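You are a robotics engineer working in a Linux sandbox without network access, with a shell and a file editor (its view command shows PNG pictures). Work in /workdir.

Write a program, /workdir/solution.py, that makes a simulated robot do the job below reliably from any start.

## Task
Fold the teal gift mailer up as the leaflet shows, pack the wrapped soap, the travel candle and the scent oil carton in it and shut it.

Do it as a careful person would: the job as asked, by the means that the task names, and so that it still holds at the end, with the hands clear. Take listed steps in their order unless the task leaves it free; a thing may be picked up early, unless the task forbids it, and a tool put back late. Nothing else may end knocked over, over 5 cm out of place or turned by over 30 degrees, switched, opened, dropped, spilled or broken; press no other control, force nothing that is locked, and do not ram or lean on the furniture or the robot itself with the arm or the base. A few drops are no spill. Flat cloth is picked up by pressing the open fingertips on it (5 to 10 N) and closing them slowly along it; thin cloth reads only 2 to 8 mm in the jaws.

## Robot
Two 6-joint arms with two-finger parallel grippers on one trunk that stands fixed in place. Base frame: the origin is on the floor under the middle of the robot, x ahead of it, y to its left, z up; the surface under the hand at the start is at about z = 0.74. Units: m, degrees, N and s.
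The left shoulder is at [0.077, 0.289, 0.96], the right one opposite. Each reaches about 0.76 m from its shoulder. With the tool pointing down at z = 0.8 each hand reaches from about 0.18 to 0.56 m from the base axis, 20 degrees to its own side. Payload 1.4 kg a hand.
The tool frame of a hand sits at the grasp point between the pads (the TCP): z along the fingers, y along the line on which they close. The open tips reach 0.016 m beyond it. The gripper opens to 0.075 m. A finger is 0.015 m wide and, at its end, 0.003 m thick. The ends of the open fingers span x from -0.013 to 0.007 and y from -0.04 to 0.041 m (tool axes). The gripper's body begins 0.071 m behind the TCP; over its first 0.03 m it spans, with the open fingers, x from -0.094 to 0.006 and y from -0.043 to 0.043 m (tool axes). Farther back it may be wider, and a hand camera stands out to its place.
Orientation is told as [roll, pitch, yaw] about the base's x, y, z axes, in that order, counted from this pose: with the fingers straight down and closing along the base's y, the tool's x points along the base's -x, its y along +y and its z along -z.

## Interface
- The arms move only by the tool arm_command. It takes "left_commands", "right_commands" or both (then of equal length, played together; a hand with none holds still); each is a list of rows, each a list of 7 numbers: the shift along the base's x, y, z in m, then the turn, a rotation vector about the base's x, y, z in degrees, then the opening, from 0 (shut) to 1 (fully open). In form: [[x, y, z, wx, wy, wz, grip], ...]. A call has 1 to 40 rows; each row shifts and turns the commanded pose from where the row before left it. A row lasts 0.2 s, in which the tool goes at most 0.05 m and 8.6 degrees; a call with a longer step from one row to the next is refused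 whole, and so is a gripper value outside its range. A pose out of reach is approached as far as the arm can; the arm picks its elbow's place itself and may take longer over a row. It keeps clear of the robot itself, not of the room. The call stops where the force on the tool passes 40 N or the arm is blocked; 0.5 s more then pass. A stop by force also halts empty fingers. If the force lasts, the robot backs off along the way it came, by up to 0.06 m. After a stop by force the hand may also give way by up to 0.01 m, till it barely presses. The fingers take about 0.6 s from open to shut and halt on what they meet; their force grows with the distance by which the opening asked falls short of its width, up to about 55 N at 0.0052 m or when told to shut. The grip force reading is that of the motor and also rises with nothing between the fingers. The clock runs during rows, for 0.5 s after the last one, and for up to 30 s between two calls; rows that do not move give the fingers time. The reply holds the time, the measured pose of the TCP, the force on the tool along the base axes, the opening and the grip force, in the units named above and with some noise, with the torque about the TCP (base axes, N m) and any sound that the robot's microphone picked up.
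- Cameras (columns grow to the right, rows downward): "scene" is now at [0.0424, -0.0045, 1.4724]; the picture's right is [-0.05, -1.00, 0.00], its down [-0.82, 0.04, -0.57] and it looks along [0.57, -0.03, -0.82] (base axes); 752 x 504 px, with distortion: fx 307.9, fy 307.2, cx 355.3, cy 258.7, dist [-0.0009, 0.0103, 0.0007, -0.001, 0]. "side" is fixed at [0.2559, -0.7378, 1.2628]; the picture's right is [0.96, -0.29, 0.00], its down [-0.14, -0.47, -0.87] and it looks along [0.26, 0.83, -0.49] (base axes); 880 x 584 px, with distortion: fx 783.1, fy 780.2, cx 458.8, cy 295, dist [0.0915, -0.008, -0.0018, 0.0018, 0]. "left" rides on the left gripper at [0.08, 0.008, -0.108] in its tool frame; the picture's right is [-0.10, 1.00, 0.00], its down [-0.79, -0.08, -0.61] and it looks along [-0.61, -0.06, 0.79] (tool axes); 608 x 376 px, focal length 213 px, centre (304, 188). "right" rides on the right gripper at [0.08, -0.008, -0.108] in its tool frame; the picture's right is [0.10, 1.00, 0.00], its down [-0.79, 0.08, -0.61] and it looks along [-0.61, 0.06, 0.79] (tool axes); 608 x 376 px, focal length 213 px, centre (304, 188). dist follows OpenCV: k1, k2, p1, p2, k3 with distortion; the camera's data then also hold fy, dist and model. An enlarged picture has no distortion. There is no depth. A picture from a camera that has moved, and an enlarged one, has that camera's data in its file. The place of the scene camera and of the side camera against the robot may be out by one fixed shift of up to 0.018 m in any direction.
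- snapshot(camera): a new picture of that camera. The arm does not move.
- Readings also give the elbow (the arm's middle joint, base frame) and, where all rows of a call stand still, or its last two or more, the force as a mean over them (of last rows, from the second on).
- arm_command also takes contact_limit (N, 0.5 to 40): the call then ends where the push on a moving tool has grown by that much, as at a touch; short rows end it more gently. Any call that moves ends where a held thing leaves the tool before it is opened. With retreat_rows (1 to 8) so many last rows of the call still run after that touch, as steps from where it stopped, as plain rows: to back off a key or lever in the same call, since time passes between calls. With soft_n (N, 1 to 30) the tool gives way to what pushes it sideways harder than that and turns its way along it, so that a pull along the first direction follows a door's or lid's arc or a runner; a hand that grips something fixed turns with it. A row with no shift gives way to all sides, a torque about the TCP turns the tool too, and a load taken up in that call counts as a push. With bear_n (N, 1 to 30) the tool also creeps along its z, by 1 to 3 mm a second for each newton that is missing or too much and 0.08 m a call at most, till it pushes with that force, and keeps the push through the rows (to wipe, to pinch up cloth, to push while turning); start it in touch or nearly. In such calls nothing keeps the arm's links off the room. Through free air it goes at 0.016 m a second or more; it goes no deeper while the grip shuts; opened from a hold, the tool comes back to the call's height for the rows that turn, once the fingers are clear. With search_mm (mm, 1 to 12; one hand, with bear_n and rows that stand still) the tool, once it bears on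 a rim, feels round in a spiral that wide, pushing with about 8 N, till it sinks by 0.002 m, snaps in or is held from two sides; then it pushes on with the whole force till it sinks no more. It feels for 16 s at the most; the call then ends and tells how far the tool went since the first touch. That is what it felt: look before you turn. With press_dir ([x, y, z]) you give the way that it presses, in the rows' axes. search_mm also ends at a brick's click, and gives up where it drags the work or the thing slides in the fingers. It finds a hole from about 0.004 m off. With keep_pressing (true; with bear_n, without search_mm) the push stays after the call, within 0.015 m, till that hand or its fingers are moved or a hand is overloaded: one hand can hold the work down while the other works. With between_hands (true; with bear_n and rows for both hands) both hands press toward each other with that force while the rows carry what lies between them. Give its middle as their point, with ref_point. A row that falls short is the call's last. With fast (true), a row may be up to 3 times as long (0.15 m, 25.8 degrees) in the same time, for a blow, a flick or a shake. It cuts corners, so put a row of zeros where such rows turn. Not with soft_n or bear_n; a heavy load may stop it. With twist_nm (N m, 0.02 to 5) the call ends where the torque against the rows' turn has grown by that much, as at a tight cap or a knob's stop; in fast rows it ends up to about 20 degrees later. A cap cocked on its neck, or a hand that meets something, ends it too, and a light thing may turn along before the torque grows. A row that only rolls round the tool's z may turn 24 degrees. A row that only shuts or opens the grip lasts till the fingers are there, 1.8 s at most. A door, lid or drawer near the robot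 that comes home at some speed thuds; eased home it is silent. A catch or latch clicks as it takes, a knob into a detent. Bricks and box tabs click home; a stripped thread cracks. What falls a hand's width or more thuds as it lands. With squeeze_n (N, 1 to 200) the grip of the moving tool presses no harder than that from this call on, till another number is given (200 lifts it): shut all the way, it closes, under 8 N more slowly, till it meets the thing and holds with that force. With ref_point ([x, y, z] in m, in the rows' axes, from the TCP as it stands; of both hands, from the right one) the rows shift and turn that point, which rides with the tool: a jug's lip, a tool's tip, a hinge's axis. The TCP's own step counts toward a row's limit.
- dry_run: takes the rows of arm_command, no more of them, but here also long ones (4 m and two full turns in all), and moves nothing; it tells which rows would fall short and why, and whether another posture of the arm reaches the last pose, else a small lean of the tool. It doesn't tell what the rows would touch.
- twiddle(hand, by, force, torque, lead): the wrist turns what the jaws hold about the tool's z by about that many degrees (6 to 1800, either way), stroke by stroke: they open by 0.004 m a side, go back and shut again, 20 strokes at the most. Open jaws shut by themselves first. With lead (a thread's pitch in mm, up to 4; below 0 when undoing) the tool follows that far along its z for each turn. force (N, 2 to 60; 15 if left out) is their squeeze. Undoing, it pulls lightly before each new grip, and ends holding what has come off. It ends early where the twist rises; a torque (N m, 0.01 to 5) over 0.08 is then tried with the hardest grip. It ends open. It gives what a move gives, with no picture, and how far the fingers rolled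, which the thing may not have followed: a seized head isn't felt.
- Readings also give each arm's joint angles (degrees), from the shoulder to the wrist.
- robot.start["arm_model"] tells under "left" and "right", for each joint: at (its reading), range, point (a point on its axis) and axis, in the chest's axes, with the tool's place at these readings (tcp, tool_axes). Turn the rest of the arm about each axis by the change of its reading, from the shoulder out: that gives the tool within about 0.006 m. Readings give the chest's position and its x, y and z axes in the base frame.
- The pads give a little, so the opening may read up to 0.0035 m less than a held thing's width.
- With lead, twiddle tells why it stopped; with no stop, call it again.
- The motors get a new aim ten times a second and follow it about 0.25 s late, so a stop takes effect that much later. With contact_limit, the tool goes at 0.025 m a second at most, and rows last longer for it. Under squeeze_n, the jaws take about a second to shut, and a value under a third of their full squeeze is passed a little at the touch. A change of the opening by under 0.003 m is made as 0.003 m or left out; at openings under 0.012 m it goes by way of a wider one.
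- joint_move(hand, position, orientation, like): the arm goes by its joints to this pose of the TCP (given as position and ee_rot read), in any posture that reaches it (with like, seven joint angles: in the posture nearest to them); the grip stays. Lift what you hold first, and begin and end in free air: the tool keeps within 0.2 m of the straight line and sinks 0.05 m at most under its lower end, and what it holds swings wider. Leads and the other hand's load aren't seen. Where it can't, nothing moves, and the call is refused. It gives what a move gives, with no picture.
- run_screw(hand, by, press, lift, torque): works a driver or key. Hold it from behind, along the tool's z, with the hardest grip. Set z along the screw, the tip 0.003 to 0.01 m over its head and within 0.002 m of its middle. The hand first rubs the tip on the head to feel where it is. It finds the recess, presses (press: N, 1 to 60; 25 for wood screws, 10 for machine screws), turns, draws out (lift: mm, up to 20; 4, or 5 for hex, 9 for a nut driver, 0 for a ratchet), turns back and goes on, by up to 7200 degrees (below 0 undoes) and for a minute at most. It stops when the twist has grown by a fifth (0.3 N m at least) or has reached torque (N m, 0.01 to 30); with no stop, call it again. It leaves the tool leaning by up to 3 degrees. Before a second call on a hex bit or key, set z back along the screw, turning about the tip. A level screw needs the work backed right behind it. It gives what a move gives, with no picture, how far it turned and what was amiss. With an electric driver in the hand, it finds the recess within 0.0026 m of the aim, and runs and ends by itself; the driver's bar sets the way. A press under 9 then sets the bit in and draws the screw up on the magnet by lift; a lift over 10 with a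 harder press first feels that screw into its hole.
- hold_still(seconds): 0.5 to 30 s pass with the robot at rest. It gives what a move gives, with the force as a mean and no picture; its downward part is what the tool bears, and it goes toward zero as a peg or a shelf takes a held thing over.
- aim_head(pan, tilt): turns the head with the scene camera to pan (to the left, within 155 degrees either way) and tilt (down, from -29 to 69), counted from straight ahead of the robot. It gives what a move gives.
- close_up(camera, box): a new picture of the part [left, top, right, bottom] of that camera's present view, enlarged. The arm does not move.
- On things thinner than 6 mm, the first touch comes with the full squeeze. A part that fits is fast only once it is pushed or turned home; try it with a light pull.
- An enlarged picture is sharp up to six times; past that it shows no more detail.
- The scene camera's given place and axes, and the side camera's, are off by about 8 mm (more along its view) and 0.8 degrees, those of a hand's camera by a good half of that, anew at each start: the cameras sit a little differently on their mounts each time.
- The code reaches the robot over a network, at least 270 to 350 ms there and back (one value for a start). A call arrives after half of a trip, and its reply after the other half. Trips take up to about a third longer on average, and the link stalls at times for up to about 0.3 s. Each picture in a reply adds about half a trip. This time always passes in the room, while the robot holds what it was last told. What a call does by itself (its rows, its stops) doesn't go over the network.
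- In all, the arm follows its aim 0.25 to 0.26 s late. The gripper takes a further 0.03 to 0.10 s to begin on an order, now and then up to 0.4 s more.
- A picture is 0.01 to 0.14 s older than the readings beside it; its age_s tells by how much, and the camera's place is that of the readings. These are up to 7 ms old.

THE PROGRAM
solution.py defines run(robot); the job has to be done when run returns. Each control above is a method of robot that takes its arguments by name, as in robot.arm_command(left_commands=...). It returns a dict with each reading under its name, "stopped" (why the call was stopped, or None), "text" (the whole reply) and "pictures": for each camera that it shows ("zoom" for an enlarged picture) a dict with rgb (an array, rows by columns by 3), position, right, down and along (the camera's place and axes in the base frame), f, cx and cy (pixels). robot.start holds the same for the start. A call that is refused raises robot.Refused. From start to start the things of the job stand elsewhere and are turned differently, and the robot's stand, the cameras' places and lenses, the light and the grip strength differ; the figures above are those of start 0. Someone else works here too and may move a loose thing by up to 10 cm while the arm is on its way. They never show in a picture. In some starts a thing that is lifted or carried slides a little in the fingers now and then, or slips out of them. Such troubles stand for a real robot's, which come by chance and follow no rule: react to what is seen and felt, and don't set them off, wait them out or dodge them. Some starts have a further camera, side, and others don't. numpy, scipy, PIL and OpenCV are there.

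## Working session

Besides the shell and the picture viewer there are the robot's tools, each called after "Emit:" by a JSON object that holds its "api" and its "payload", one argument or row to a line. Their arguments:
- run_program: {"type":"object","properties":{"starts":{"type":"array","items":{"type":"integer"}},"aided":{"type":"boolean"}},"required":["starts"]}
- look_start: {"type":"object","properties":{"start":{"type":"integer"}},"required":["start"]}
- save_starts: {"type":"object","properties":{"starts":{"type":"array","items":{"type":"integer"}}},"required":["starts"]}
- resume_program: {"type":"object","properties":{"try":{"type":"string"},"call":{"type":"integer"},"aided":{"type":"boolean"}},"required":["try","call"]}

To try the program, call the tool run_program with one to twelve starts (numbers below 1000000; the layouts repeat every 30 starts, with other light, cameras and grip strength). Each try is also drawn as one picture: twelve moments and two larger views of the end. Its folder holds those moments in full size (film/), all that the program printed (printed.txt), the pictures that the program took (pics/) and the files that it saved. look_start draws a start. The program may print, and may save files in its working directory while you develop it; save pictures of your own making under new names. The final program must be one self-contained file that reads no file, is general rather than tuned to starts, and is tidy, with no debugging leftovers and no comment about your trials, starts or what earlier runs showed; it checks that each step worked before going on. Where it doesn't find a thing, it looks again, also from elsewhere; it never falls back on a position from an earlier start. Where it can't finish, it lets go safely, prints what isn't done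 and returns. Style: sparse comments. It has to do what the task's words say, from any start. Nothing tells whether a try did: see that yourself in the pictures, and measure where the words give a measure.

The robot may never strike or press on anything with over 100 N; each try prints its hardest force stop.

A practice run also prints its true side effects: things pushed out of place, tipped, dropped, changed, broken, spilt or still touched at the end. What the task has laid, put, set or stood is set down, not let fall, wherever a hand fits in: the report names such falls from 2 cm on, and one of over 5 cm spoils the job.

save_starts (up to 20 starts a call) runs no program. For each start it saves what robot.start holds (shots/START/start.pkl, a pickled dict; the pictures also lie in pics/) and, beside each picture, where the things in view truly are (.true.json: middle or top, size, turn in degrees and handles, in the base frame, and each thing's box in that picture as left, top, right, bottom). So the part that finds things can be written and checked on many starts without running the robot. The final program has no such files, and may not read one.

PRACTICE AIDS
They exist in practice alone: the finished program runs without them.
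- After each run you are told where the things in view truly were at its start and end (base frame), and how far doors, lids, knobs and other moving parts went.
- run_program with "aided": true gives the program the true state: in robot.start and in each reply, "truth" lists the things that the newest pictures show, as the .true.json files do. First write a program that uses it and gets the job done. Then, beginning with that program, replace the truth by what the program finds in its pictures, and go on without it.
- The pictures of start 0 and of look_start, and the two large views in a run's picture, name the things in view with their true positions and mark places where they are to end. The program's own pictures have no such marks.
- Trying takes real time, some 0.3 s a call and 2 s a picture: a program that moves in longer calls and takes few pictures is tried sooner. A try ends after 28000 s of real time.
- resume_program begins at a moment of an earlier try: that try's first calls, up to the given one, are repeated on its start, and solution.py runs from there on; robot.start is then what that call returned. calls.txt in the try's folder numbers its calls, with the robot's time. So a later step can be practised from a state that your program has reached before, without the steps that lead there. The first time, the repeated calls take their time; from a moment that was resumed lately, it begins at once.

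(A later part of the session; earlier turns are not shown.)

```bash
cd /workdir && cat src/e.py src/f.py src/g.py
```

```text
# ---------------------------------------------------------------- calibration

FINGER_CORNER = vec(6.5, 2.0, 16) - TIP  # the corner of a finger that its camera sees uppermost


class Sighting:
    """One picture of the flat blank from a hand, with the arm's readings."""

    def __init__(self, picture, q, reading, gap):
        self.view, self.q, self.gap = View(picture), q, gap
        tip, rot = reading
        self.lens = rot.T @ self.view.rot, (self.view.eye - tip) @ rot

    def mount(self, arm):
        return self.lens[0] @ from_rotvec(arm.lens_turn), self.lens[1] + arm.lens_shift

    def expected(self, arm):
        (tip, rot, _, _), (lens_rot, lens_at) = arm.true(self.q), self.mount(arm)
        return rot @ lens_rot, tip + rot @ lens_at

    def fingertip(self, arm, sign):
        lens_rot, lens_at = self.mount(arm)
        seen = (FINGER_CORNER * [1, sign, 1] + sign * self.gap / 2 * EY - lens_at) @ lens_rot
        return self.view.centre + self.view.f * seen[:2] / seen[2]

    def misfit(self, arm):
        rot, eye = self.expected(arm)
        tip_in_camera = -self.lens[1] @ self.lens[0]
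        return np.r_[to_rotvec(self.view.rot @ rot.T) / 0.15,
                     (self.view.eye - eye + (self.view.rot - rot) @ tip_in_camera) / 0.7]


def fit_arm(arm, sightings, fingertips=()):
    """Joint offsets, base shift and camera mount that explain the pictures. Returns the misfit of each."""
    leeway = np.r_[1.5, 0.7, 0.7, 3, 3, 3, [15] * 3, [0.5] * 3, [5] * 3]

    def misfits(x):
        arm.offsets, arm.shift, arm.lens_turn, arm.lens_shift = np.split(x * leeway, [6, 9, 12])
        return np.concatenate([s.misfit(arm) for s in sightings] + [x] + [
            (s.fingertip(arm, sign) - pixel) / 0.3 for s, sign, pixel in fingertips])

    x = np.r_[arm.offsets, arm.shift, arm.lens_turn, arm.lens_shift] / leeway
    for tolerance in (1e3, 10, 3, 3):
        errors = misfits(x)
        jacobian = np.array([(misfits(x + 1e-4 * e) - errors) / 1e-4 for e in np.eye(len(x))]).T
        weights = (1 + (errors / tolerance) ** 2) ** -0.5
        x = x - np.linalg.lstsq(jacobian * weights[:, None], errors * weights, rcond=None)[0]
    misfits(x)
    return [abs(s.misfit(arm)).max() for s in sightings]


def find_fingertips(arm, sightings):
    found = []
    for signs, group in (((0,), [s for s in sightings if s.gap < 3]), (SIDES, [s for s in sightings if s.gap > 70])):
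        if len(group) > 1:
            rgb = np.max([s.view.rgb for s in group], 0)
            found += [(group[0], sign, find_fingertip(rgb, group[0].fingertip(arm, sign))) for sign in signs]
    return [f for f in found if f[2] is not None]


def locate_camera(arm, sighting, mailer, rough):
    """Find the hand's camera against the blank; False if the picture does not tell."""
    view = sighting.view
    view.rot, view.eye = sighting.expected(arm)
    if rough:
        slide_onto_card(mailer, view)
    share, count = fit_edges(mailer, view, [20, 20, 16, 12, 8, 6, 4, 3, 2, 2], camera=(3, 15))
    return share > 0.4 and count > 90


# ---------------------------------------------------------------- looking and moving about

# Where a hand looks at the blank from: along its reach, across it, height; lean back, lean aside, roll.
LOOKOUTS = [(-40, 0, 170, 10, 0, 0), (-60, 60, 110, 35, 25, 50), (20, 40, 70, 10, 35, -70),
            (-110, 0, 80, 42, 0, 0), (-20, -50, 90, 25, -30, -60), (-60, -40, 100, 15, -25, 75),
            (0, 0, 130, 20, 10, 30), (-70, 20, 120, 25, -10, -30)]


def posture(back=0.0, aside=0.0, roll=0.0):
    """Tool axes for a hand that leans toward -X and toward +Y, with its jaws turned from Y by roll."""
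    along = -unit([-np.tan(np.radians(back)), np.tan(np.radians(aside)), 1])
    across = unit(np.cross(turn(EZ, roll) @ EY, along))
    return np.c_[across, np.cross(along, across), along]


def slant(side, toward, rise):
    """Tool axes for a low hand that comes from its side, swung toward -X and raised over the table."""
    return turn(EZ, side * toward) @ posture(0, side * (90 - rise))


class Station:
    """The robot at its table: both hands, the head's camera and what is known of the mailer."""

    def __init__(self, robot):
        self.robot, self.hands = robot, Hands(robot)
        self.mailer = self.scene = self.table = self.last_look = None
        self.tabs = {s: 0 for s in SIDES}
        self.head_turn, self.head_shift = np.eye(3), np.zeros(3)

    def home(self, side):
        return Way((250, 460 if side == LEFT else -420, 920), DOWN)

    def park(self, *sides):
        ways = {s: Way(*self.hands.pose(s), self.hands.gaps[s]) for s in sides}
        self.hands.move({s: [way.but(max(0, TABLE + 120 - way.tip[2]) * EZ), self.home(s).but(gap=way.gap)]
                         for s, way in ways.items()}, step=45)

    def withdraw(self, side):
        """Let go and back the hand out along its fingers."""
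        hands = self.hands
        way = Way(*hands.pose(side), hands.gaps[side])
        if hands.gap(side) > way.gap + 1.5:
            way.gap = hands.gap(side) + 14
        out = way.but(-60 * way.rot[:, 2])
        hands.move({side: [way] * 3 + [out, out.but(max(0, TABLE + 100 - out.tip[2]) * EZ)]}, step=25, squeeze_n=200)

    def get_clear(self):
        self.hands.carrying = False
        waiting = sorted(SIDES, key=lambda s: -self.hands.tip(s)[2])
        for _ in range(8):
            side = waiting.pop(0)
            try:
                if self.hands.tip(side)[2] < TABLE + 150:
                    self.withdraw(side)
                self.park(side)
            except Halted:
                waiting.append(side)
            if not waiting:
                return

    def corrected(self, picture):
        view = View(picture)
        view.rot, view.eye = self.head_turn @ view.rot, view.eye + self.head_shift
        return view

    def close_up(self, box):
        view = self.corrected(self.robot.close_up(camera='scene', box=box)['pictures']['zoom'])
        view.box = box
        return view

    def enlarge(self, points, border=30):
        """A close-up from the head's camera that takes in these points."""
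        pixels, size = self.scene.project(np.array(points)), self.scene.size
        middle = (pixels.max(0) + pixels.min(0)) / 2
        half = size * np.clip(((np.ptp(pixels, axis=0) / 2 + border * self.scene.f / 800) / size).max(), 0.085, 0.5)
        middle = np.clip(middle, half, size - half)
        return self.close_up([int(v) for v in np.r_[middle - half, middle + half]])

    def picture_of(self, mailer, border=30):
        return self.enlarge(np.vstack(mailer.corners()), border)

    def survey(self):
        """Find the flat blank and set the head's camera right by it."""
        for pan in (6, 30, -20):
            self.hands.note(self.robot.aim_head(pan=pan, tilt=60))
            self.head_turn, self.head_shift = np.eye(3), np.zeros(3)
            self.scene = View(self.robot.snapshot(camera='scene')['pictures']['scene'])
            mailer, score = find_mailer(self.scene, Mailer((400, 100, 0)), range(-180, 180, 4), 450)
            if score < 0.6:
                continue
            view = self.picture_of(mailer)
            rot, eye = view.rot, view.eye
            fit_edges(mailer, view, [20, 12, 8, 6], place=(20, 20, 5))
            share, count = fit_edges(mailer, view, [8, 5, 3, 2, 2], camera=(1, 10))
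            if share > 0.7 and count > 200:
                self.mailer, self.head_turn, self.head_shift = mailer, view.rot @ rot.T, view.eye - eye
                self.table = Table(self.overview(), mailer)
                return
        raise GiveUp('the flat mailer was not found')

    def lookout(self, side, spec, gap):
        arm, (along, across, height, back, aside, roll) = self.hands.arms[side], spec
        out = self.mailer.at(20, 0, 0) - arm.points[0]
        facing = turn(EZ, np.degrees(np.arctan2(out[1], out[0])))
        rot, distance = facing @ posture(back, side * aside, side * roll), np.hypot(*out[:2]) + along
        for _ in range(12):
            tip = vec(*arm.points[0][:2], TABLE) + facing @ vec(distance, side * across, height)
            if arm.margin(Way(tip, rot)) > 5:
                return Way(tip, rot, gap)
            distance += 25 * np.sign(430 - distance)
        return None

    def calibrate_arm(self, side):
        """Learn how the arm truly stands from its own camera's pictures of the blank."""
        hands, arm, sightings = self.hands, self.hands.arms[side], []
        for i, spec in enumerate(LOOKOUTS):
            way = self.lookout(side, spec, 0.0 if i % 2 else FULL_GAP)
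            if way is None or len(sightings) >= 6:
                continue
            hands.move({side: way}, step=45, rest=3)
            picture = hands.note(self.robot.snapshot(camera=NAME[side]))['pictures'][NAME[side]]
            hands.trim(side)
            sighting = Sighting(picture, hands.joints(side), hands.reading(side), hands.gap(side))
            if locate_camera(arm, sighting, self.mailer, rough=len(sightings) < 2):
                sightings.append(sighting)
                fit_arm(arm, sightings)
        self.park(side)
        fingertips = find_fingertips(arm, sightings)
        misfits = fit_arm(arm, sightings, fingertips)
        say('calibrated', side, np.round(misfits, 1), len(fingertips), arm.offsets, arm.shift, arm.lens_shift)
        return len(fingertips) > 0 and sum(m < 5 for m in misfits) >= 5

    def calibrate(self):
        for _ in range(4):
            try:
                self.park(*SIDES)
                self.survey()
                if all(map(self.calibrate_arm, SIDES)) and fit_edges(
                        self.mailer, self.picture_of(self.mailer), [2], place=(0.1, 0.1, 0.1))[0] > 0.7:
                    return
            except Halted as why:
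                say('   HALTED', why)  # dev
                self.get_clear()
        raise GiveUp('the arms could not be calibrated')

    def overview(self):
        self.scene = self.corrected(self.robot.snapshot(camera='scene')['pictures']['scene'])
        return self.scene

    def look(self, before):
        """With the hands out of the way, see where the mailer is and how it is folded now."""
        m = self.mailer
        fixed = [(name, s) for s in SIDES if self.tabs[s] for name in (*ROLL, 'front ear', 'back ear')]
        fixed += ['base'] + ['front', 'back'] * all(self.tabs.values())
        creases = [name for name in PANELS if name not in fixed]
        for attempt in range(4):
            view = self.enlarge(np.vstack(m.corners() + Mailer(m.place, before.angles).corners()), 40)
            dev_keep(self, view, m, before, creases)  # dev
            m = read_creases(m, view, creases)
            share, count = fit_edges(m, view, [2], place=(0.1, 0.1, 0.1))
            dev_seen(self, m, view, share, count)  # dev
            if share > 0.45 and count > 50:
                self.mailer, self.last_look = m, view
                return
            m = find_mailer(self.overview(), before if attempt % 2 else self.mailer, range(-45, 46, 3), 170)[0]
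        raise GiveUp('the mailer is not to be seen')

    def confirm(self):
        """Make sure that no card has turned up where there was none at the last look."""
        view = self.close_up(self.last_look.box)
        scale = view.f / np.linalg.norm(self.mailer.at(0, 0, 0) - view.eye)
        known = cv2.dilate(self.last_look.teal.astype('uint8'), np.ones((int(8 * scale),) * 2))
        fresh = cv2.morphologyEx((view.teal > known).astype('uint8'), cv2.MORPH_OPEN, np.ones((3, 3)))
        if fresh.sum() > 100 * scale ** 2: say('   confirm', fresh.sum() / scale ** 2)  # dev
        if fresh.sum() > 900 * scale ** 2:
            raise Halted('the mailer has moved')

# ---------------------------------------------------------------- handling the card


def jut(rot, direction):
    """How far the end of a finger stands out from its middle in a direction."""
    x, y, z = direction @ rot
    return max(6.2 * x, -4.5 * x) + 1.3 * (1 - z)


def pressing(point, rot, force=0.0):
    return Way(point + jut(rot, -EZ) * EZ, rot, 0, -force * EZ)


def behind(mailer, name, point, rot, push=0.0, draw=0.0, clear=0.0):
    """A fingertip on the outside of a panel, pushing it in and toward its crease."""
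    (axes, shift), outward = mailer.frames()[name], PANELS[name].outward
    normal = axes[:, 2]
    return Way(axes @ vec(*point, 0) + shift - (jut(rot, normal) + clear) * normal, rot, 0,
               push * normal - draw * axes @ outward)


def moment(name, angle, rest):
    """Roughly what it takes, in N mm, to bend a crease from its rest to an angle."""
    kind = name if isinstance(name, str) else name[0]
    limit = {'front': 230, 'back': 230, 'lid': 170, 'tuck': 160, 'front ear': 50, 'back ear': 50}.get(kind, 105)
    return limit * np.clip((angle - rest) / max(12, 0.7 * rest), 0, 1)


def rest_after(peak):
    """The angle to which a crease springs back."""
    return max(0.0, 0.6 * (peak - 16))


def first_fit(options, margin):
    """The first option with a good margin of reach, or else the best one."""
    best = (-np.inf, None)
    for option in options:
        best = max(best, (margin(option), option), key=lambda pair: pair[0])
        if best[0] > 6:
            break
    if best[0] < 2: say('   posture', best[1] if isinstance(best[1], tuple) else '', best[0])  # dev
    return best[1]


class Handler(Station):
    untouched = False  # nothing has been folded since the last look

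    def easiest(self, side, options, ways):
        return first_fit(options, lambda option: min(map(self.hands.arms[side].margin, ways(option))))

    def stance(self, side, postures, point, force=0.0):
        """Tool axes with which a fingertip can bear on a point of the mailer."""
        m = self.mailer
        return m.rot @ posture(*self.easiest(
            side, postures, lambda p: [pressing(m.at(*point, CARD), m.rot @ posture(*p), force)]))

    def travel(self, side, way, height=90):
        """Go to a waypoint by way of a safe height."""
        tip, rot = self.hands.pose(side)
        level = max(TABLE + height, min(tip[2], way.tip[2]))
        self.hands.move({side: [Way((*tip[:2], max(level, tip[2])), rot, self.hands.gaps[side]),
                                way.but(max(0, level - way.tip[2]) * EZ), way]}, rest=2)
        self.hands.trim(side)
        if self.untouched:
            self.confirm()

    def press(self, spots, force):
        """Set fingertips on the card and bear down: spots gives a point and tool axes for each hand."""
        for side, (point, rot) in spots.items():
            self.travel(side, pressing(point + 8 * EZ, rot))
        self.hands.move({s: [pressing(p - 2 * EZ, rot)] * 2 + [pressing(p, rot, force)]
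                         for s, (p, rot) in spots.items()}, step=8)

    def hold(self, side, point, postures, force):
        self.press({side: (self.mailer.at(*point, CARD), self.stance(side, postures, point, force))}, force)

    def lift_off(self, *sides, height=30):
        ways = {s: Way(*self.hands.pose(s), self.hands.gaps[s]) for s in sides}
        self.hands.move({s: [way, way.but(height * EZ)] for s, way in ways.items()})

    def pry(self, side, name, edge, span, rot, top):
        """Bend a flat flap up with one hand: one finger bears on the card behind the crease, the
        other takes the flap by its cut edge, and the hand rocks over the first."""
        hands, panel = self.hands, PANELS[name]
        out, axis = self.mailer.rot @ panel.outward, self.mailer.rot @ panel.axis
        pivot = self.mailer.at(*edge, CARD + jut(rot, -EZ)) - span * out

        def rocked(angle, lift, gap, inner=0.0, outer=0.0):
            half = turn(axis, angle) @ out * (gap / 2 + 1)
            return Way(pivot + half + lift * EZ, turn(axis, angle) @ rot, gap,
                       -(inner + outer) * EZ, (inner - outer) * np.cross(half, EZ))

        wide = span + 5
        self.travel(side, rocked(-2.3, 6, wide))
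        hands.move({side: [rocked(-2.3, -2, wide)] * 2 + [rocked(-2.3, 0, wide, 22, 5)]}, step=6)
        hands.move({side: rocked(-2.3, 0, span - 1, 22, 5).but(gap=0)}, squeeze_n=12, rest=7)
        tr(self, f'pinched {hands.gap(side):.1f}', side)  # dev
        hands.move({side: [rocked(a, 0, span - 1, 25, -min(3, a / 4)).but(gap=0) for a in np.linspace(0, top, 8)]})
        tr(self, f'rocked {hands.gap(side):.1f}', side)  # dev
        hands.move({side: [rocked(top, 0, span - 1, 12).but(gap=span + 12)] * 2 + [
            rocked(top / 2, 0, span + 12, 4), rocked(top / 2, 50, span + 12)]}, squeeze_n=200)

    def sweep(self, side, path, angles, most=4.0):
        """Follow path(angle, extra push) through the angles, pushing harder where the fingertip falls behind."""
        extra, self.untouched = 0.0, False
        for start, end in zip(angles, angles[1:]):
            steps = np.linspace(start, end, 4)[1:]
            for _ in range(3):
                self.hands.move({side: [path(a, extra) for a in steps]}, step=12)
                way = path(end, 0.0)
                lag = (way.tip - self.hands.tip(side)) @ unit(path(end, 1.0).force - way.force)
                extra, steps = np.clip(extra + 0.15 * lag, 0, most), [end]
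                trace(self, f'  a{end:.0f} extra {extra:.1f}', side, way)  # dev
                if lag < 5:
                    break

    def follow(self, side, ways, most):
        """Take the fingertip through the waypoints, with more force where it is held back. Returns its last lag."""
        hands, extra, self.untouched = self.hands, np.zeros(3), False
        for way in ways:
            for _ in range(3):
                hands.move({side: way.but(force=way.force + extra)}, step=10)
                lag = way.tip - hands.tip(side)
                extra = np.clip(extra + 0.11 * lag, -most, most)
                trace(self, f'  gap {way.gap:.0f} extra {extra @ self.mailer.rot}', side, way)  # dev
                if np.linalg.norm(lag) < 5.5:
                    break
            if np.linalg.norm(lag) > 16:
                break
        return np.linalg.norm(lag)

    def on_wall(self, side, place, lean, down=0.0):
        """Jaws shut on the top of a side wall."""
        m = Mailer(place)
        return Way(m.at(-12, 90 * side, 39), m.rot @ posture(lean), 0, -down * EZ)

    def grip_wall(self, side, down, *places):
        """Take the box by a side wall, in a way that also suits these other places."""
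        place = self.mailer.place
        lean = self.easiest(side, (33, 39, 44), lambda b: [self.on_wall(side, p, b, down) for p in (place, *places)])
        way = self.on_wall(side, place, lean)
        self.travel(side, way.but(38 * EZ, gap=30), height=110)
        self.hands.move({side: way.but(gap=30)}, step=15, rest=1)
        self.hands.move({side: way}, squeeze_n=25, rest=5)
        if not 6 < self.hands.gap(side) < 12:
            raise Halted('the wall is not in the jaws')
        self.hands.move({side: self.on_wall(side, place, lean, down)}, step=8)
        return lean

    def let_go_wall(self, side):
        way = Way(*self.hands.pose(side), 28)
        self.hands.move({side: [way.but(gap=0), way, way, way.but(-45 * way.rot[:, 2]), way.but(
            -45 * way.rot[:, 2] + 50 * EZ)]}, step=20, squeeze_n=200)

    def slide_box(self, route):
        """Slide the box along a list of places, held by a side wall."""
        side = max(SIDES, key=lambda s: min(self.hands.arms[s].margin(self.on_wall(s, p, 36))
                                            for p in (route[0], route[-1])))
        lean = self.grip_wall(side, 1.0, route[-1])
        self.hands.move({side: [self.on_wall(side, p, lean, 1.0) for p in route]}, step=15, rest=2)
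        self.let_go_wall(side)
        self.mailer.place = route[-1].copy()

    def slide_blank(self, route, force=6):
        """Slide the unfolded mailer along a list of places, with a fingertip on each side panel."""
        def ways(side, lean, places):
            rot = posture(lean[0], side * lean[1], side * lean[2])
            return [pressing(Mailer(place).at(-10, 118 * side, CARD), rot, force) for place in places]

        leans = ((10, 15, 0), (15, 30, -45), (25, 38, -45), (0, 15, -60), (-12, 15, -80), (-22, 10, -80))
        paths = {s: ways(s, self.easiest(s, leans, lambda lean: ways(s, lean, route[::2] + route[-1:])), route)
                 for s in SIDES}
        self.press({s: (self.mailer.at(-10, 118 * s, CARD), path[0].rot) for s, path in paths.items()}, force)
        self.hands.move({s: [b.but(force=b.force + (0.42 * force + 2) * unit(b.tip - a.tip)) for a, b in zip(path, path[1:])]
                         for s, path in paths.items()}, step=15, rest=1)
        self.lift_off(*SIDES)
        self.mailer.place = route[-1].copy()

    def route(self, ideal, room):
        """A way over the bare table to the best place for the work, or None if the mailer lies well enough.
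        Each row of ideal gives a y, and the x and heading that suit the arms there."""
        m, table = self.mailer, self.table
        foot = np.vstack([PANELS[n].marks[::2, :3] @ rot.T + shift for n, (rot, shift) in m.frames().items()])
        foot = m.local(foot[foot[:, 2] < TABLE + 65])
        shift, (ys, xs, headings) = np.mean([arm.shift for arm in self.hands.arms.values()], 0), np.array(ideal).T

        def clearance(place):
            return table.clearance(foot @ turn(EZ, place[2]).T + place)

        def cost(place):
            x, y = place[:2] - shift[:2]
            overhang = max(0, table.edge + 95 - place[0])
            return (((x - np.interp(y, ys, xs)) / 22) ** 2 + ((place[2] - np.interp(y, ys, headings)) / 4.5) ** 2
                    + ((y - ys[0]) / 60) ** 2 + (overhang / 8) ** 2)

        now = clearance(m.place)
        places = np.mgrid[340:500:8, 20:360:8, -6:26:2].reshape(3, -1).T.astype(float)
        for goal in sorted(places, key=cost):
            if cost(m.place) + max(0, 0.6 * room - now) / 4 < 1.15 * cost(goal) + 1.5:
                return None
            for detour in (0, 40, 80, 130) if clearance(goal) >= room else ():
                stops = [m.place, m.place + detour * EY, goal + detour * EY, goal]
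                route = [m.place] + [p for a, b in zip(stops, stops[1:]) for p in np.linspace(
                    a, b, int(np.ceil(np.linalg.norm((b - a) * [1, 1, 3]) / 25)) + 1)[1:]]
                if min(map(clearance, route)) >= min(now - 3, 8):
                    return route
        return None
```

```bash
cd /workdir && cat src/h.py src/i.py
```

```text
# ---------------------------------------------------------------- making the box

# How the hand stands (lean back, lean aside, roll) at each angle of an ear, stroke by stroke.
FRONT_STROKE = [(-30, 15, 35, -60), (30, 22, 40, -60), (90, 15, 40, -60), (150, 3, 40, -60)]
FIRST_BACK_STROKE = [(-20, 12, 45, 0), (50, 20, 45, 0), (90, 20, 45, 8)]
LAST_BACK_STROKE = [(90, 35, 42, -90), (125, 32, 35, -90)]


class Builder(Handler):
    def pry_front(self):
        rot = self.stance(LEFT, [(0, a, -90) for a in (0, 12, -12)], (-80, 50), 27)
        self.pry(LEFT, 'front', (-108.7, 50), 60, rot, 32 if self.mailer.angles['front'] < 4 else 40)

    def scoop(self, point, roll=15.0, force=(0, 0, 0)):
        """The open left hand, lying low, with its lower fingertip at a point."""
        rot = self.mailer.rot @ slant(LEFT, 25, 22) @ turn(EZ, roll)
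        return Way(point + rot[:, 1] * FULL_GAP / 2 * np.sign(rot[2, 1]), rot, FULL_GAP, force)

    def raise_back(self):
        """Pressing the bent front flap flat tips the rest of the blank up, and a finger gets under the lid."""
        m, hands = self.mailer, self.hands
        spot, rot = m.at(-88, -30, CARD), self.stance(RIGHT, [(20, -35, 90), (30, -40, 90)], (-88, -30), 8)
        self.travel(RIGHT, pressing(spot + (10 + 40 * sin(m.angles['front'])) * EZ, rot))
        self.untouched = False
        hands.move({RIGHT: [pressing(spot, rot), pressing(spot, rot, 8)]}, step=8)
        self.travel(LEFT, self.scoop(m.at(120, 165, 17)), height=150)
        hands.move({LEFT: [self.scoop(m.at(145, 110, 17)), self.scoop(m.at(157, 85, 25))]}, step=15)
        tr(self, 'under', LEFT, RIGHT, fresh=True)  # dev
        self.lift_off(RIGHT)
        self.hold(RIGHT, (-25, -30), [(30, -35, 90), (35, -40, 90)], 16)

        def at(angle):
            normal = m.way(-sin(angle), 0, cos(angle))
            return self.scoop(m.at(54 + 104 * cos(angle), 85, 104 * sin(angle)), 0.55 * angle + 7, 2 * normal)

        hands.move({LEFT: [at(a) for a in (30, 50, 70, 90)]}, step=15, rest=1)
        tr(self, 'raised', LEFT, RIGHT, fresh=True)  # dev
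        hands.move({LEFT: [at(a) for a in (75, 60, 45, 30)] + [at(30).but(m.way(-25, 100, 30), force=0 * EZ)]}, step=20)
        self.lift_off(RIGHT, height=15)
        m.angles['back'] = 40

    def before_front(self, rest):
        """The left fingertip's path on the outside of the front wall."""
        m = self.mailer
        rot = self.stance(LEFT, [(b, 20, -90) for b in (30, 25, 20, 15)], (-112, 42))
        lean = np.degrees(np.arctan2(rot[:, 2] @ m.way(1, 0, 0), -rot[2, 2]))

        def at(angle, extra=0.0, clear=0.0):
            radius = np.interp(angle, (15, 45, 100, 140), (47, 45, 45, 43))
            clear += (54.6 - radius) * np.tan(np.radians(np.clip(100 - lean - angle, 0, 60)))
            push = (moment('front', angle, rest) + 27 * max(0, angle - 134)) / radius
            draw = push * np.interp(angle, (30, 70), (0.7, 0))
            return behind(m.folded({'front': angle}), 'front', (-54.1 - radius, 42), rot, push + extra, draw, clear)

        start = at(rest, clear=6)
        start.tip[2] = max(start.tip[2], TABLE + jut(rot, -EZ) + 2)
        self.travel(LEFT, start.but(m.way(-6, 0, 0)))
        return at

    def fold_front(self, peak=154):
        self.hold(RIGHT, (20, -35), [(10, -45, 0), (18, -45, 0), (25, -45, 0)], 22)
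        rest = self.mailer.angles['front']
        at = self.before_front(rest)
        self.sweep(LEFT, at, [*np.linspace(rest, 130, int((130 - rest) / 20) + 2), (130 + peak) / 2, peak])
        tr(self, 'peak', LEFT, RIGHT, fresh=True)  # dev
        self.hands.move({LEFT: [at(a) for a in (140, 130, 115, 100)] + [at(88, 0, 12)]}, step=15)
        self.lift_off(LEFT, height=50)
        self.lift_off(RIGHT, height=60)
        self.mailer.angles['front'] = rest_after(peak)

    def behind_lid(self, angle, extra=0.0, rest=999.0, slid=0.0):
        """The left fingertip behind the lid, with the back wall at this angle; slid takes it down onto the wall."""
        m, radius = self.mailer, 106 - 63 * slid
        toward, rise = np.interp(angle, (60, 110), (25, 10)), np.interp(angle, (60, 110), (22, 33)) + 27 * slid
        push = (moment('back', angle, rest) + 27 * max(0, angle - 134)) / radius
        return behind(m.folded({'back': angle}), 'back', (54.1 + radius, 76 - 14 * slid),
                      m.rot @ slant(LEFT, toward, rise), push + extra)

    def reach_behind_lid(self):
        start = self.behind_lid(self.mailer.angles['back'] - 14)
        self.travel(LEFT, start.but(-90 * start.rot[:, 2]))
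        self.untouched = False
        self.hands.move({LEFT: start}, step=20)

    def fold_back(self, peak=152):
        m, rest = self.mailer, self.mailer.angles['back']
        self.hold(RIGHT, (-15, -122), [(0, -40, 0), (10, -45, 0)], 22)
        self.reach_behind_lid()
        self.sweep(LEFT, lambda a, extra: self.behind_lid(a, extra, rest), np.linspace(rest, 126, 4), most=1)
        self.hands.move({LEFT: [self.behind_lid(124, 0, 68, k) for k in (0.25, 0.5, 0.75, 1)]}, step=12, rest=1)
        self.sweep(LEFT, lambda a, extra: self.behind_lid(a, extra, 68, 1), [124, 134, (134 + peak) / 2, peak])
        tr(self, 'peak', LEFT, RIGHT, fresh=True)  # dev
        ways = [self.behind_lid(a, 0, 86, 1) for a in (140, 130, 115, 100, 85)]
        self.hands.move({LEFT: ways + [ways[-1].but(m.way(25, 0, 0)), ways[-1].but(m.way(25, 120, 60))]}, step=18)
        self.lift_off(RIGHT)
        m.angles['back'] = rest_after(peak)

    def stroke_ear(self, name, stroke, peak):
        m, side = self.mailer, name[1]
        rest, (angles, *leans) = m.angles[name], np.array(stroke).T

        def at(angle, rest, clear=0.0):
            back, aside, roll = (np.interp(angle, angles, lean) for lean in leans)
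            point = (71 * np.sign(PANELS[name].outline[0, 0]), 126 * side)
            return behind(m.folded({name: angle}), name, point, m.rot @ posture(back, side * aside, side * roll),
                          moment(name, angle, rest) / 36, 0, clear)

        start, after = at(min(rest, 75) - 8, rest, clear=10), max(rest, rest_after(peak))
        self.travel(side, start.but(m.way(0, 45 * side, 45)), height=70)
        self.untouched = False
        self.hands.move({side: [start] + [at(a, rest) for a in np.arange(peak, rest - 8, -12)[::-1]]}, step=15, rest=1)
        tr(self, f'ear {peak:.0f}', side, fresh=True)  # dev
        ways = [at(after + k * (peak - after), after, c) for k, c in ((0.7, 0), (0.4, 2), (0.1, 6), (-0.1, 10))]
        self.hands.move({side: ways + [ways[-1].but(m.way(0, 55 * side, 55))]}, step=20)
        m.angles[name] = after

    def hold_panel(self, side):
        self.hold(side, (0, 125 * side), [(b, a * side, -90 * side) for b, a in ((15, 25), (20, 40))], 20)

    def fold_ears(self, side, least=82):
        angles, front, back = self.mailer.angles, ('front ear', side), ('back ear', side)
        if angles['outer', -side] < 20:
            self.hold_panel(-side)
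        else:
            self.grip_wall(-side, 12)
        if angles[back] < 25:
            self.stroke_ear(back, FIRST_BACK_STROKE, 86)
        if angles[front] < least:
            self.stroke_ear(front, FRONT_STROKE, 164)
        if angles[back] < least:
            self.stroke_ear(back, LAST_BACK_STROKE, 164)
        self.withdraw(-side)

    def square_walls(self):
        """Nudge the front and back wall upright, so that the ears lie under the side walls' tops."""
        m = self.mailer
        self.hold_panel(RIGHT)
        self.reach_behind_lid()
        ways = [self.behind_lid(a, 0, 78) for a in (80, 90, 98, 98, 88, 76, 68)]
        self.hands.move({LEFT: ways + [ways[-1].but(m.way(0, 120, 30))]}, step=15)
        self.hands.move({LEFT: Way(m.at(-110, 200, 130), m.rot @ posture(20, 20, -90))})
        at = self.before_front(m.angles['front'])
        self.hands.move({LEFT: [at(85), at(96, 1), at(96, 1), at(88), at(78, 0, 10)]}, step=8)
        self.lift_off(LEFT, RIGHT, height=50)
        m.angles.update(front=85, back=85)

    def pry_side(self, side):
        m = self.mailer
        ways = {(hand, lean): pressing(m.at(-10, 180 * side, CARD), m.rot @ posture(lean), 27)
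                for hand in (side, -side) for lean in (27, 20, 34, 12, 4)}
        hand, lean = first_fit(ways, lambda option: self.hands.arms[option[0]].margin(ways[option]))
        self.pry(hand, ('inner', side), (-10, 208.8 * side), 60, ways[hand, lean].rot, 30)
        m.angles['inner', side] = 9

    def rolling(self, side, angle, lean):
        """The finger that rolls a side wall over. The angle is that of the inner wall against the table."""
        m = self.mailer
        outer, top, inner = ((name, side) for name in ('outer', 'top', 'inner'))
        first = m.angles[top] + m.angles[inner]
        wall = np.clip(angle - first - np.interp(angle - first, (0, 30), (0, 15)), m.angles[outer], 90)
        strip = np.clip(angle - wall - m.angles[inner] - 10, m.angles[top], 80)
        shape = m.folded({outer: wall, top: strip, inner: angle - wall - strip})
        reach = np.interp(angle, (min(first, 30), 55), (38, 17))
        rot = m.rot @ posture(lean, side * np.interp(angle, (55, 110, 170), (45, 25, 0)))
        way = behind(shape, inner, (0, (155.1 + reach) * side), rot)
        push = np.interp(angle, (115, 130), (1.4, 4.6))
        gap = np.interp(angle, (115, 150), (0, 1)) * max(0, 110 - side * m.local(way.tip)[1])
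        return way.but(side * gap / 2 * rot[:, 1], gap=gap,
                       force=push * m.way(0, -side * sin(min(angle, 180)), cos(min(angle, 180))))

    def astride(self, side, lean, gap, height, down=0.0, clear=0.0):
        """Open jaws on both sides of a side wall, the outer finger close to it."""
        m = self.mailer
        return Way(m.at(0, side * (94.6 + clear - gap / 2), height), m.rot @ posture(lean), gap, -down * EZ)

    def shearing(self, side, lean, tilt, along=-5.0, height=17.0, squeeze=36.0):
        """Jaws shut on a side wall and tilted toward the box, which drives the inner wall down."""
        m = self.mailer
        rot = m.rot @ turn(EX, side * tilt) @ posture(lean)
        return Way(m.at(along, 85 * side, height) + side * rot[:, 1] * (4.5 * cos(tilt) + 20 * sin(tilt)), rot, 0,
                   -16 * EZ, m.way(side * squeeze * 35 * min(1, tilt / 3), 0, 0))

    def wall_lean(self, side):
        return self.easiest(side, (27, 33, 39), lambda b: [self.shearing(side, b, tilt) for tilt in (0, 17)])

    def shear_home(self, side, lean, squeeze):
        """With the jaws astride a rolled wall: reach down, pinch it, drive the tabs into their slots and let go."""
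        m, hands, before = self.mailer, self.hands, self.hands.clicks
        down = 1.0
        for _ in range(4):
            hands.move({side: self.astride(side, lean, 32, 21, down)}, step=6, rest=1)
            tr(self, f'down {down:.1f} {hands.gap(side):.1f}', side, fresh=True)  # dev
            high = m.local(hands.tip(side))[2] - 21
            if high < 4:
                break
            down += 0.25 * high
        hands.move({side: [self.astride(side, lean, gap, 21, 1) for gap in (28, 24, 20, 16)]}, step=6)
        hands.move({side: self.astride(side, lean, 9, 21, 1).but(gap=0)}, squeeze_n=squeeze, rest=5)
        along, _, height = m.local(hands.tip(side))
        tr(self, f'pinched {hands.gap(side):.1f}', side, fresh=True)  # dev
        if not 6 < hands.gap(side) < 14:
            raise Halted('the side wall is not in the jaws')
        if hands.tip(-side)[2] < TABLE + 50:
            self.park(-side)
        for tilt in (0, 9, 14, 18, 22):
            hands.move({side: self.shearing(side, lean, tilt, along, height, squeeze)}, step=5, rest=1)
            tr(self, f'tilt {tilt} {hands.gap(side):.1f}', side, fresh=True)  # dev
            if self.tabs[side] + hands.clicks - before >= 2:
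                break
        self.tabs[side] += hands.clicks - before
        loose = self.shearing(side, lean, tilt, along, height, 0).but(gap=18 + tilt, force=-2 * EZ)
        hands.move({side: [loose] * 2 + [self.astride(side, lean, *step) for step in (
            (36, 30, 0, 6), (44, 60, 0, 12), (50, 125, 0, 15))]}, step=12, squeeze_n=200)
        m.angles.update({(name, side): angle for name, angle in ROLL.items()})
        m.angles.update({'front': 89, 'back': 89, ('front ear', side): 90, ('back ear', side): 90})

    def roll_over(self, side, lean):
        """Get a fingertip under the pried edge and roll the side panel up and over."""
        m, first = self.mailer, self.mailer.rolled(side)
        start = self.rolling(side, first, lean).but(force=0 * EZ)
        if first < 30:
            start.tip = m.at(0, 197 * side, jut(start.rot, -EZ) + 1.5)
            self.travel(side, start.but(m.way(0, 18 * side, 0)))
        else:
            self.travel(side, start.but(m.way(0, 25 * side * sin(first), -25 * cos(first))), height=130)
        self.hands.move({side: start}, step=10)
        self.hands.move({side: [self.rolling(side, a, lean) for a in np.arange(195, first + 4, -7.8)[::-1]]}, step=15)

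    def roll_again(self, side, lean):
        """Raise a curled side panel that has sprung back with the outer finger, and bend it in with the inner one."""
        m, first = self.mailer, self.mailer.angles['outer', side]

        def at(wall, tilt, gap, down=0.0, clear=0.0):
            rot = m.rot @ turn(EX, -side * tilt) @ posture(lean * (1 - tilt / 100))
            way = behind(m.folded({('outer', side): wall}), ('outer', side), (0, 136 * side), rot, 2 * (not clear), 0, clear)
            return way.but(-side * gap / 2 * rot[:, 1], gap=gap, force=way.force - down * EZ)

        start = at(first, 47, 75, clear=10)
        self.travel(side, start.but(-60 * start.rot[:, 2]), height=150)
        self.hands.move({side: [start] + [at(a, 47, np.interp(a, (60, 90), (75, 62))) for a in np.linspace(first, 90, 5)]
                         + [at(90, 30, 50, 1), at(90, 15, 42, 3), at(90, 5, 38, 4)]}, step=10)

    def roll_side(self, side):
        m, lean = self.mailer, self.wall_lean(side)
        self.hold(-side, (-10, -58 * side), [(b, -a * side, 0) for b, a in ((23, 15), (23, 28), (32, 20), (38, 30))], 18)
        if m.angles['top', side] + m.angles['inner', side] < 65:
            self.roll_over(side, lean)
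            tr(self, 'rolled', side, fresh=True)  # dev
            self.hands.move({side: self.astride(side, lean, 36, 44, 2, 8)}, step=5)
        else:
            self.roll_again(side, lean)
        tr(self, 'bent', side, fresh=True)  # dev
        self.hands.move({side: self.astride(side, lean, 33, 33, 2, 1)}, step=5)
        self.shear_home(side, lean, 36)

    def seat_side(self, side):
        """Another go at the tabs of a wall that stands but has not clicked home."""
        lean = self.wall_lean(side)
        self.travel(side, self.astride(side, lean, 32, 80, 0, 10), height=110)
        self.hands.move({side: self.astride(side, lean, 32, 30, 0, 10)}, step=12)
        self.shear_home(side, lean, 55)
# ---------------------------------------------------------------- packing

BOARD = 9.0


class Good:
    """One of the goods: its size, the grip it can take, its place in the box, and where it is now."""

    def __init__(self, name, size, squeeze, slot, leans):
        self.name, self.size, self.squeeze, self.slot, self.leans = name, vec(*size), squeeze, slot, leans
        self.round = size[0] == size[1]
        self.foot, self.heading = None, 0.0

    def __repr__(self):
        return self.name

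    def grasp(self, foot, heading, lean, tilt=0.0):
        """Jaws round the good, leaning back along its length and tilted across it."""
        rot = turn(EZ, heading) @ turn(EX, tilt) @ posture(lean)
        low = 4 + jut(rot, -EZ) + abs(rot[2, 1]) * self.size[1] / 2
        return Way(foot + turn(EZ, heading) @ vec(4 if self.round else -2, 0, low), rot)


def make_goods():
    return [Good('travel candle', (50, 50, 24), 15, (17, 11.5), (40,)),
            Good('wrapped soap', (72, 48, 21), 15, (-5, -44), (31, 36)),
            Good('scent oil carton', (70, 24, 24), 7, (-5, 55), (31, 36))]


class Packer(Builder):
    def __init__(self, robot):
        super().__init__(robot)
        self.goods = make_goods()

    def packed(self, good):
        return good.foot is not None and (abs(self.mailer.local(good.foot)[:2]) < (45, 80)).all()

    def taking(self, good):
        """The best grasp where the good lies, with its margin of reach."""
        arm = self.hands.arms[RIGHT]
        out = good.foot - arm.points[0]
        if good.round:
            options = [(np.degrees(np.arctan2(out[1], out[0])) + swing, lean, 0)
                       for lean in (38, 33) for swing in (0, 30, -30, 60, -60, 90, -90)]
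        else:
            options = [(wrap(good.heading, 180) + flip, lean, tilt) for tilt in (0, 5, -5, 9, -9)
                       for lean in good.leans for flip in (0, 180)]

        def ways(option):
            way = good.grasp(good.foot, *option)
            return [way, way.but(50 * EZ)]

        best = ways(self.easiest(RIGHT, options, ways))
        return best[0], min(map(arm.margin, best))

    def pull_nearer(self, good):
        """Draw a good that is too far off to be grasped toward the robot, by its far top edge."""
        arm = self.hands.arms[RIGHT]
        out = good.foot - arm.points[0]
        heading = np.degrees(np.arctan2(out[1], out[0]))
        if not good.round:
            heading += wrap(good.heading + 90 - heading, 180)
        along = turn(EZ, heading) @ EX
        distance = np.clip(np.hypot(*out[:2]) - 490, 30, 180)

        def ways(lean):
            rot = turn(EZ, heading) @ posture(lean)
            hook = Way(good.foot + (good.size[1] / 2 + 20) * along + (good.size[2] - 5) * EZ, rot, 0.5 * good.size[0])
            return [hook.but(22 * EZ - 8 * along), hook, hook.but(-(distance + 8) * along)]

        above, hook, end = ways(self.easiest(RIGHT, (30, 36, 42, 47), ways))
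        self.travel(RIGHT, above, height=60)
        self.hands.move({RIGHT: [hook, hook, end, end.but(8 * along), end.but(8 * along + 50 * EZ)]}, step=10)

    def pack(self, good):
        m, hands = self.mailer, self.hands
        way, margin = self.taking(good)
        if margin < 2:
            return self.pull_nearer(good)
        width = good.size[1]
        way.gap = min(FULL_GAP, width + 30)
        self.travel(RIGHT, way.but(50 * EZ), height=90)
        dev_hand(self, good)  # dev
        self.untouched = False
        hands.move({RIGHT: way}, step=12, rest=1)
        tr(self, 'around', RIGHT)  # dev
        hands.move({RIGHT: way.but(gap=0)}, squeeze_n=good.squeeze, rest=8)
        say('  gripped', hands.gap(RIGHT), hands.state['right_finger_force'], way.tip - hands.tip(RIGHT))  # dev
        if abs(hands.gap(RIGHT) - width + 1) > 5:
            raise Halted(f'the {good.name} is not in the jaws')
        hands.carrying = True
        tilt = 0 if good.round else 9 * np.sign(good.slot[1])
        goal = self.easiest(RIGHT, [good.grasp(m.at(*good.slot, CARD), m.place[2], lean, tilt) for lean in good.leans],
                            lambda w: [w, w.but(68 * EZ)])
        inward = m.way(-5, -0.8 * tilt, 0)
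        beside = goal.but(m.way(-25, -175 - good.slot[1], 42))
        hands.move({RIGHT: [way.but(36 * EZ, gap=0), beside, beside.but(26 * EZ), goal.but(68 * EZ + inward)]},
                   step=22, rest=2)
        hands.trim(RIGHT)
        if abs(hands.gap(RIGHT) - width + 1) > 5:
            raise Halted(f'the {good.name} has slipped')
        hands.move({RIGHT: [goal.but(32 * EZ + inward), goal.but(28 * EZ), goal.but(force=-1.5 * EZ)]}, step=8, rest=2)
        tr(self, f'set {hands.gap(RIGHT):.1f} {m.local(goal.tip)}', RIGHT)  # dev
        hands.carrying = False
        hands.move({RIGHT: goal.but(gap=width + 6)}, rest=3)
        hands.move({RIGHT: [goal.but(shift, gap=width + 6) for shift in (25 * EZ, m.way(-15, 0, 80))]},
                   step=15, squeeze_n=200)
```

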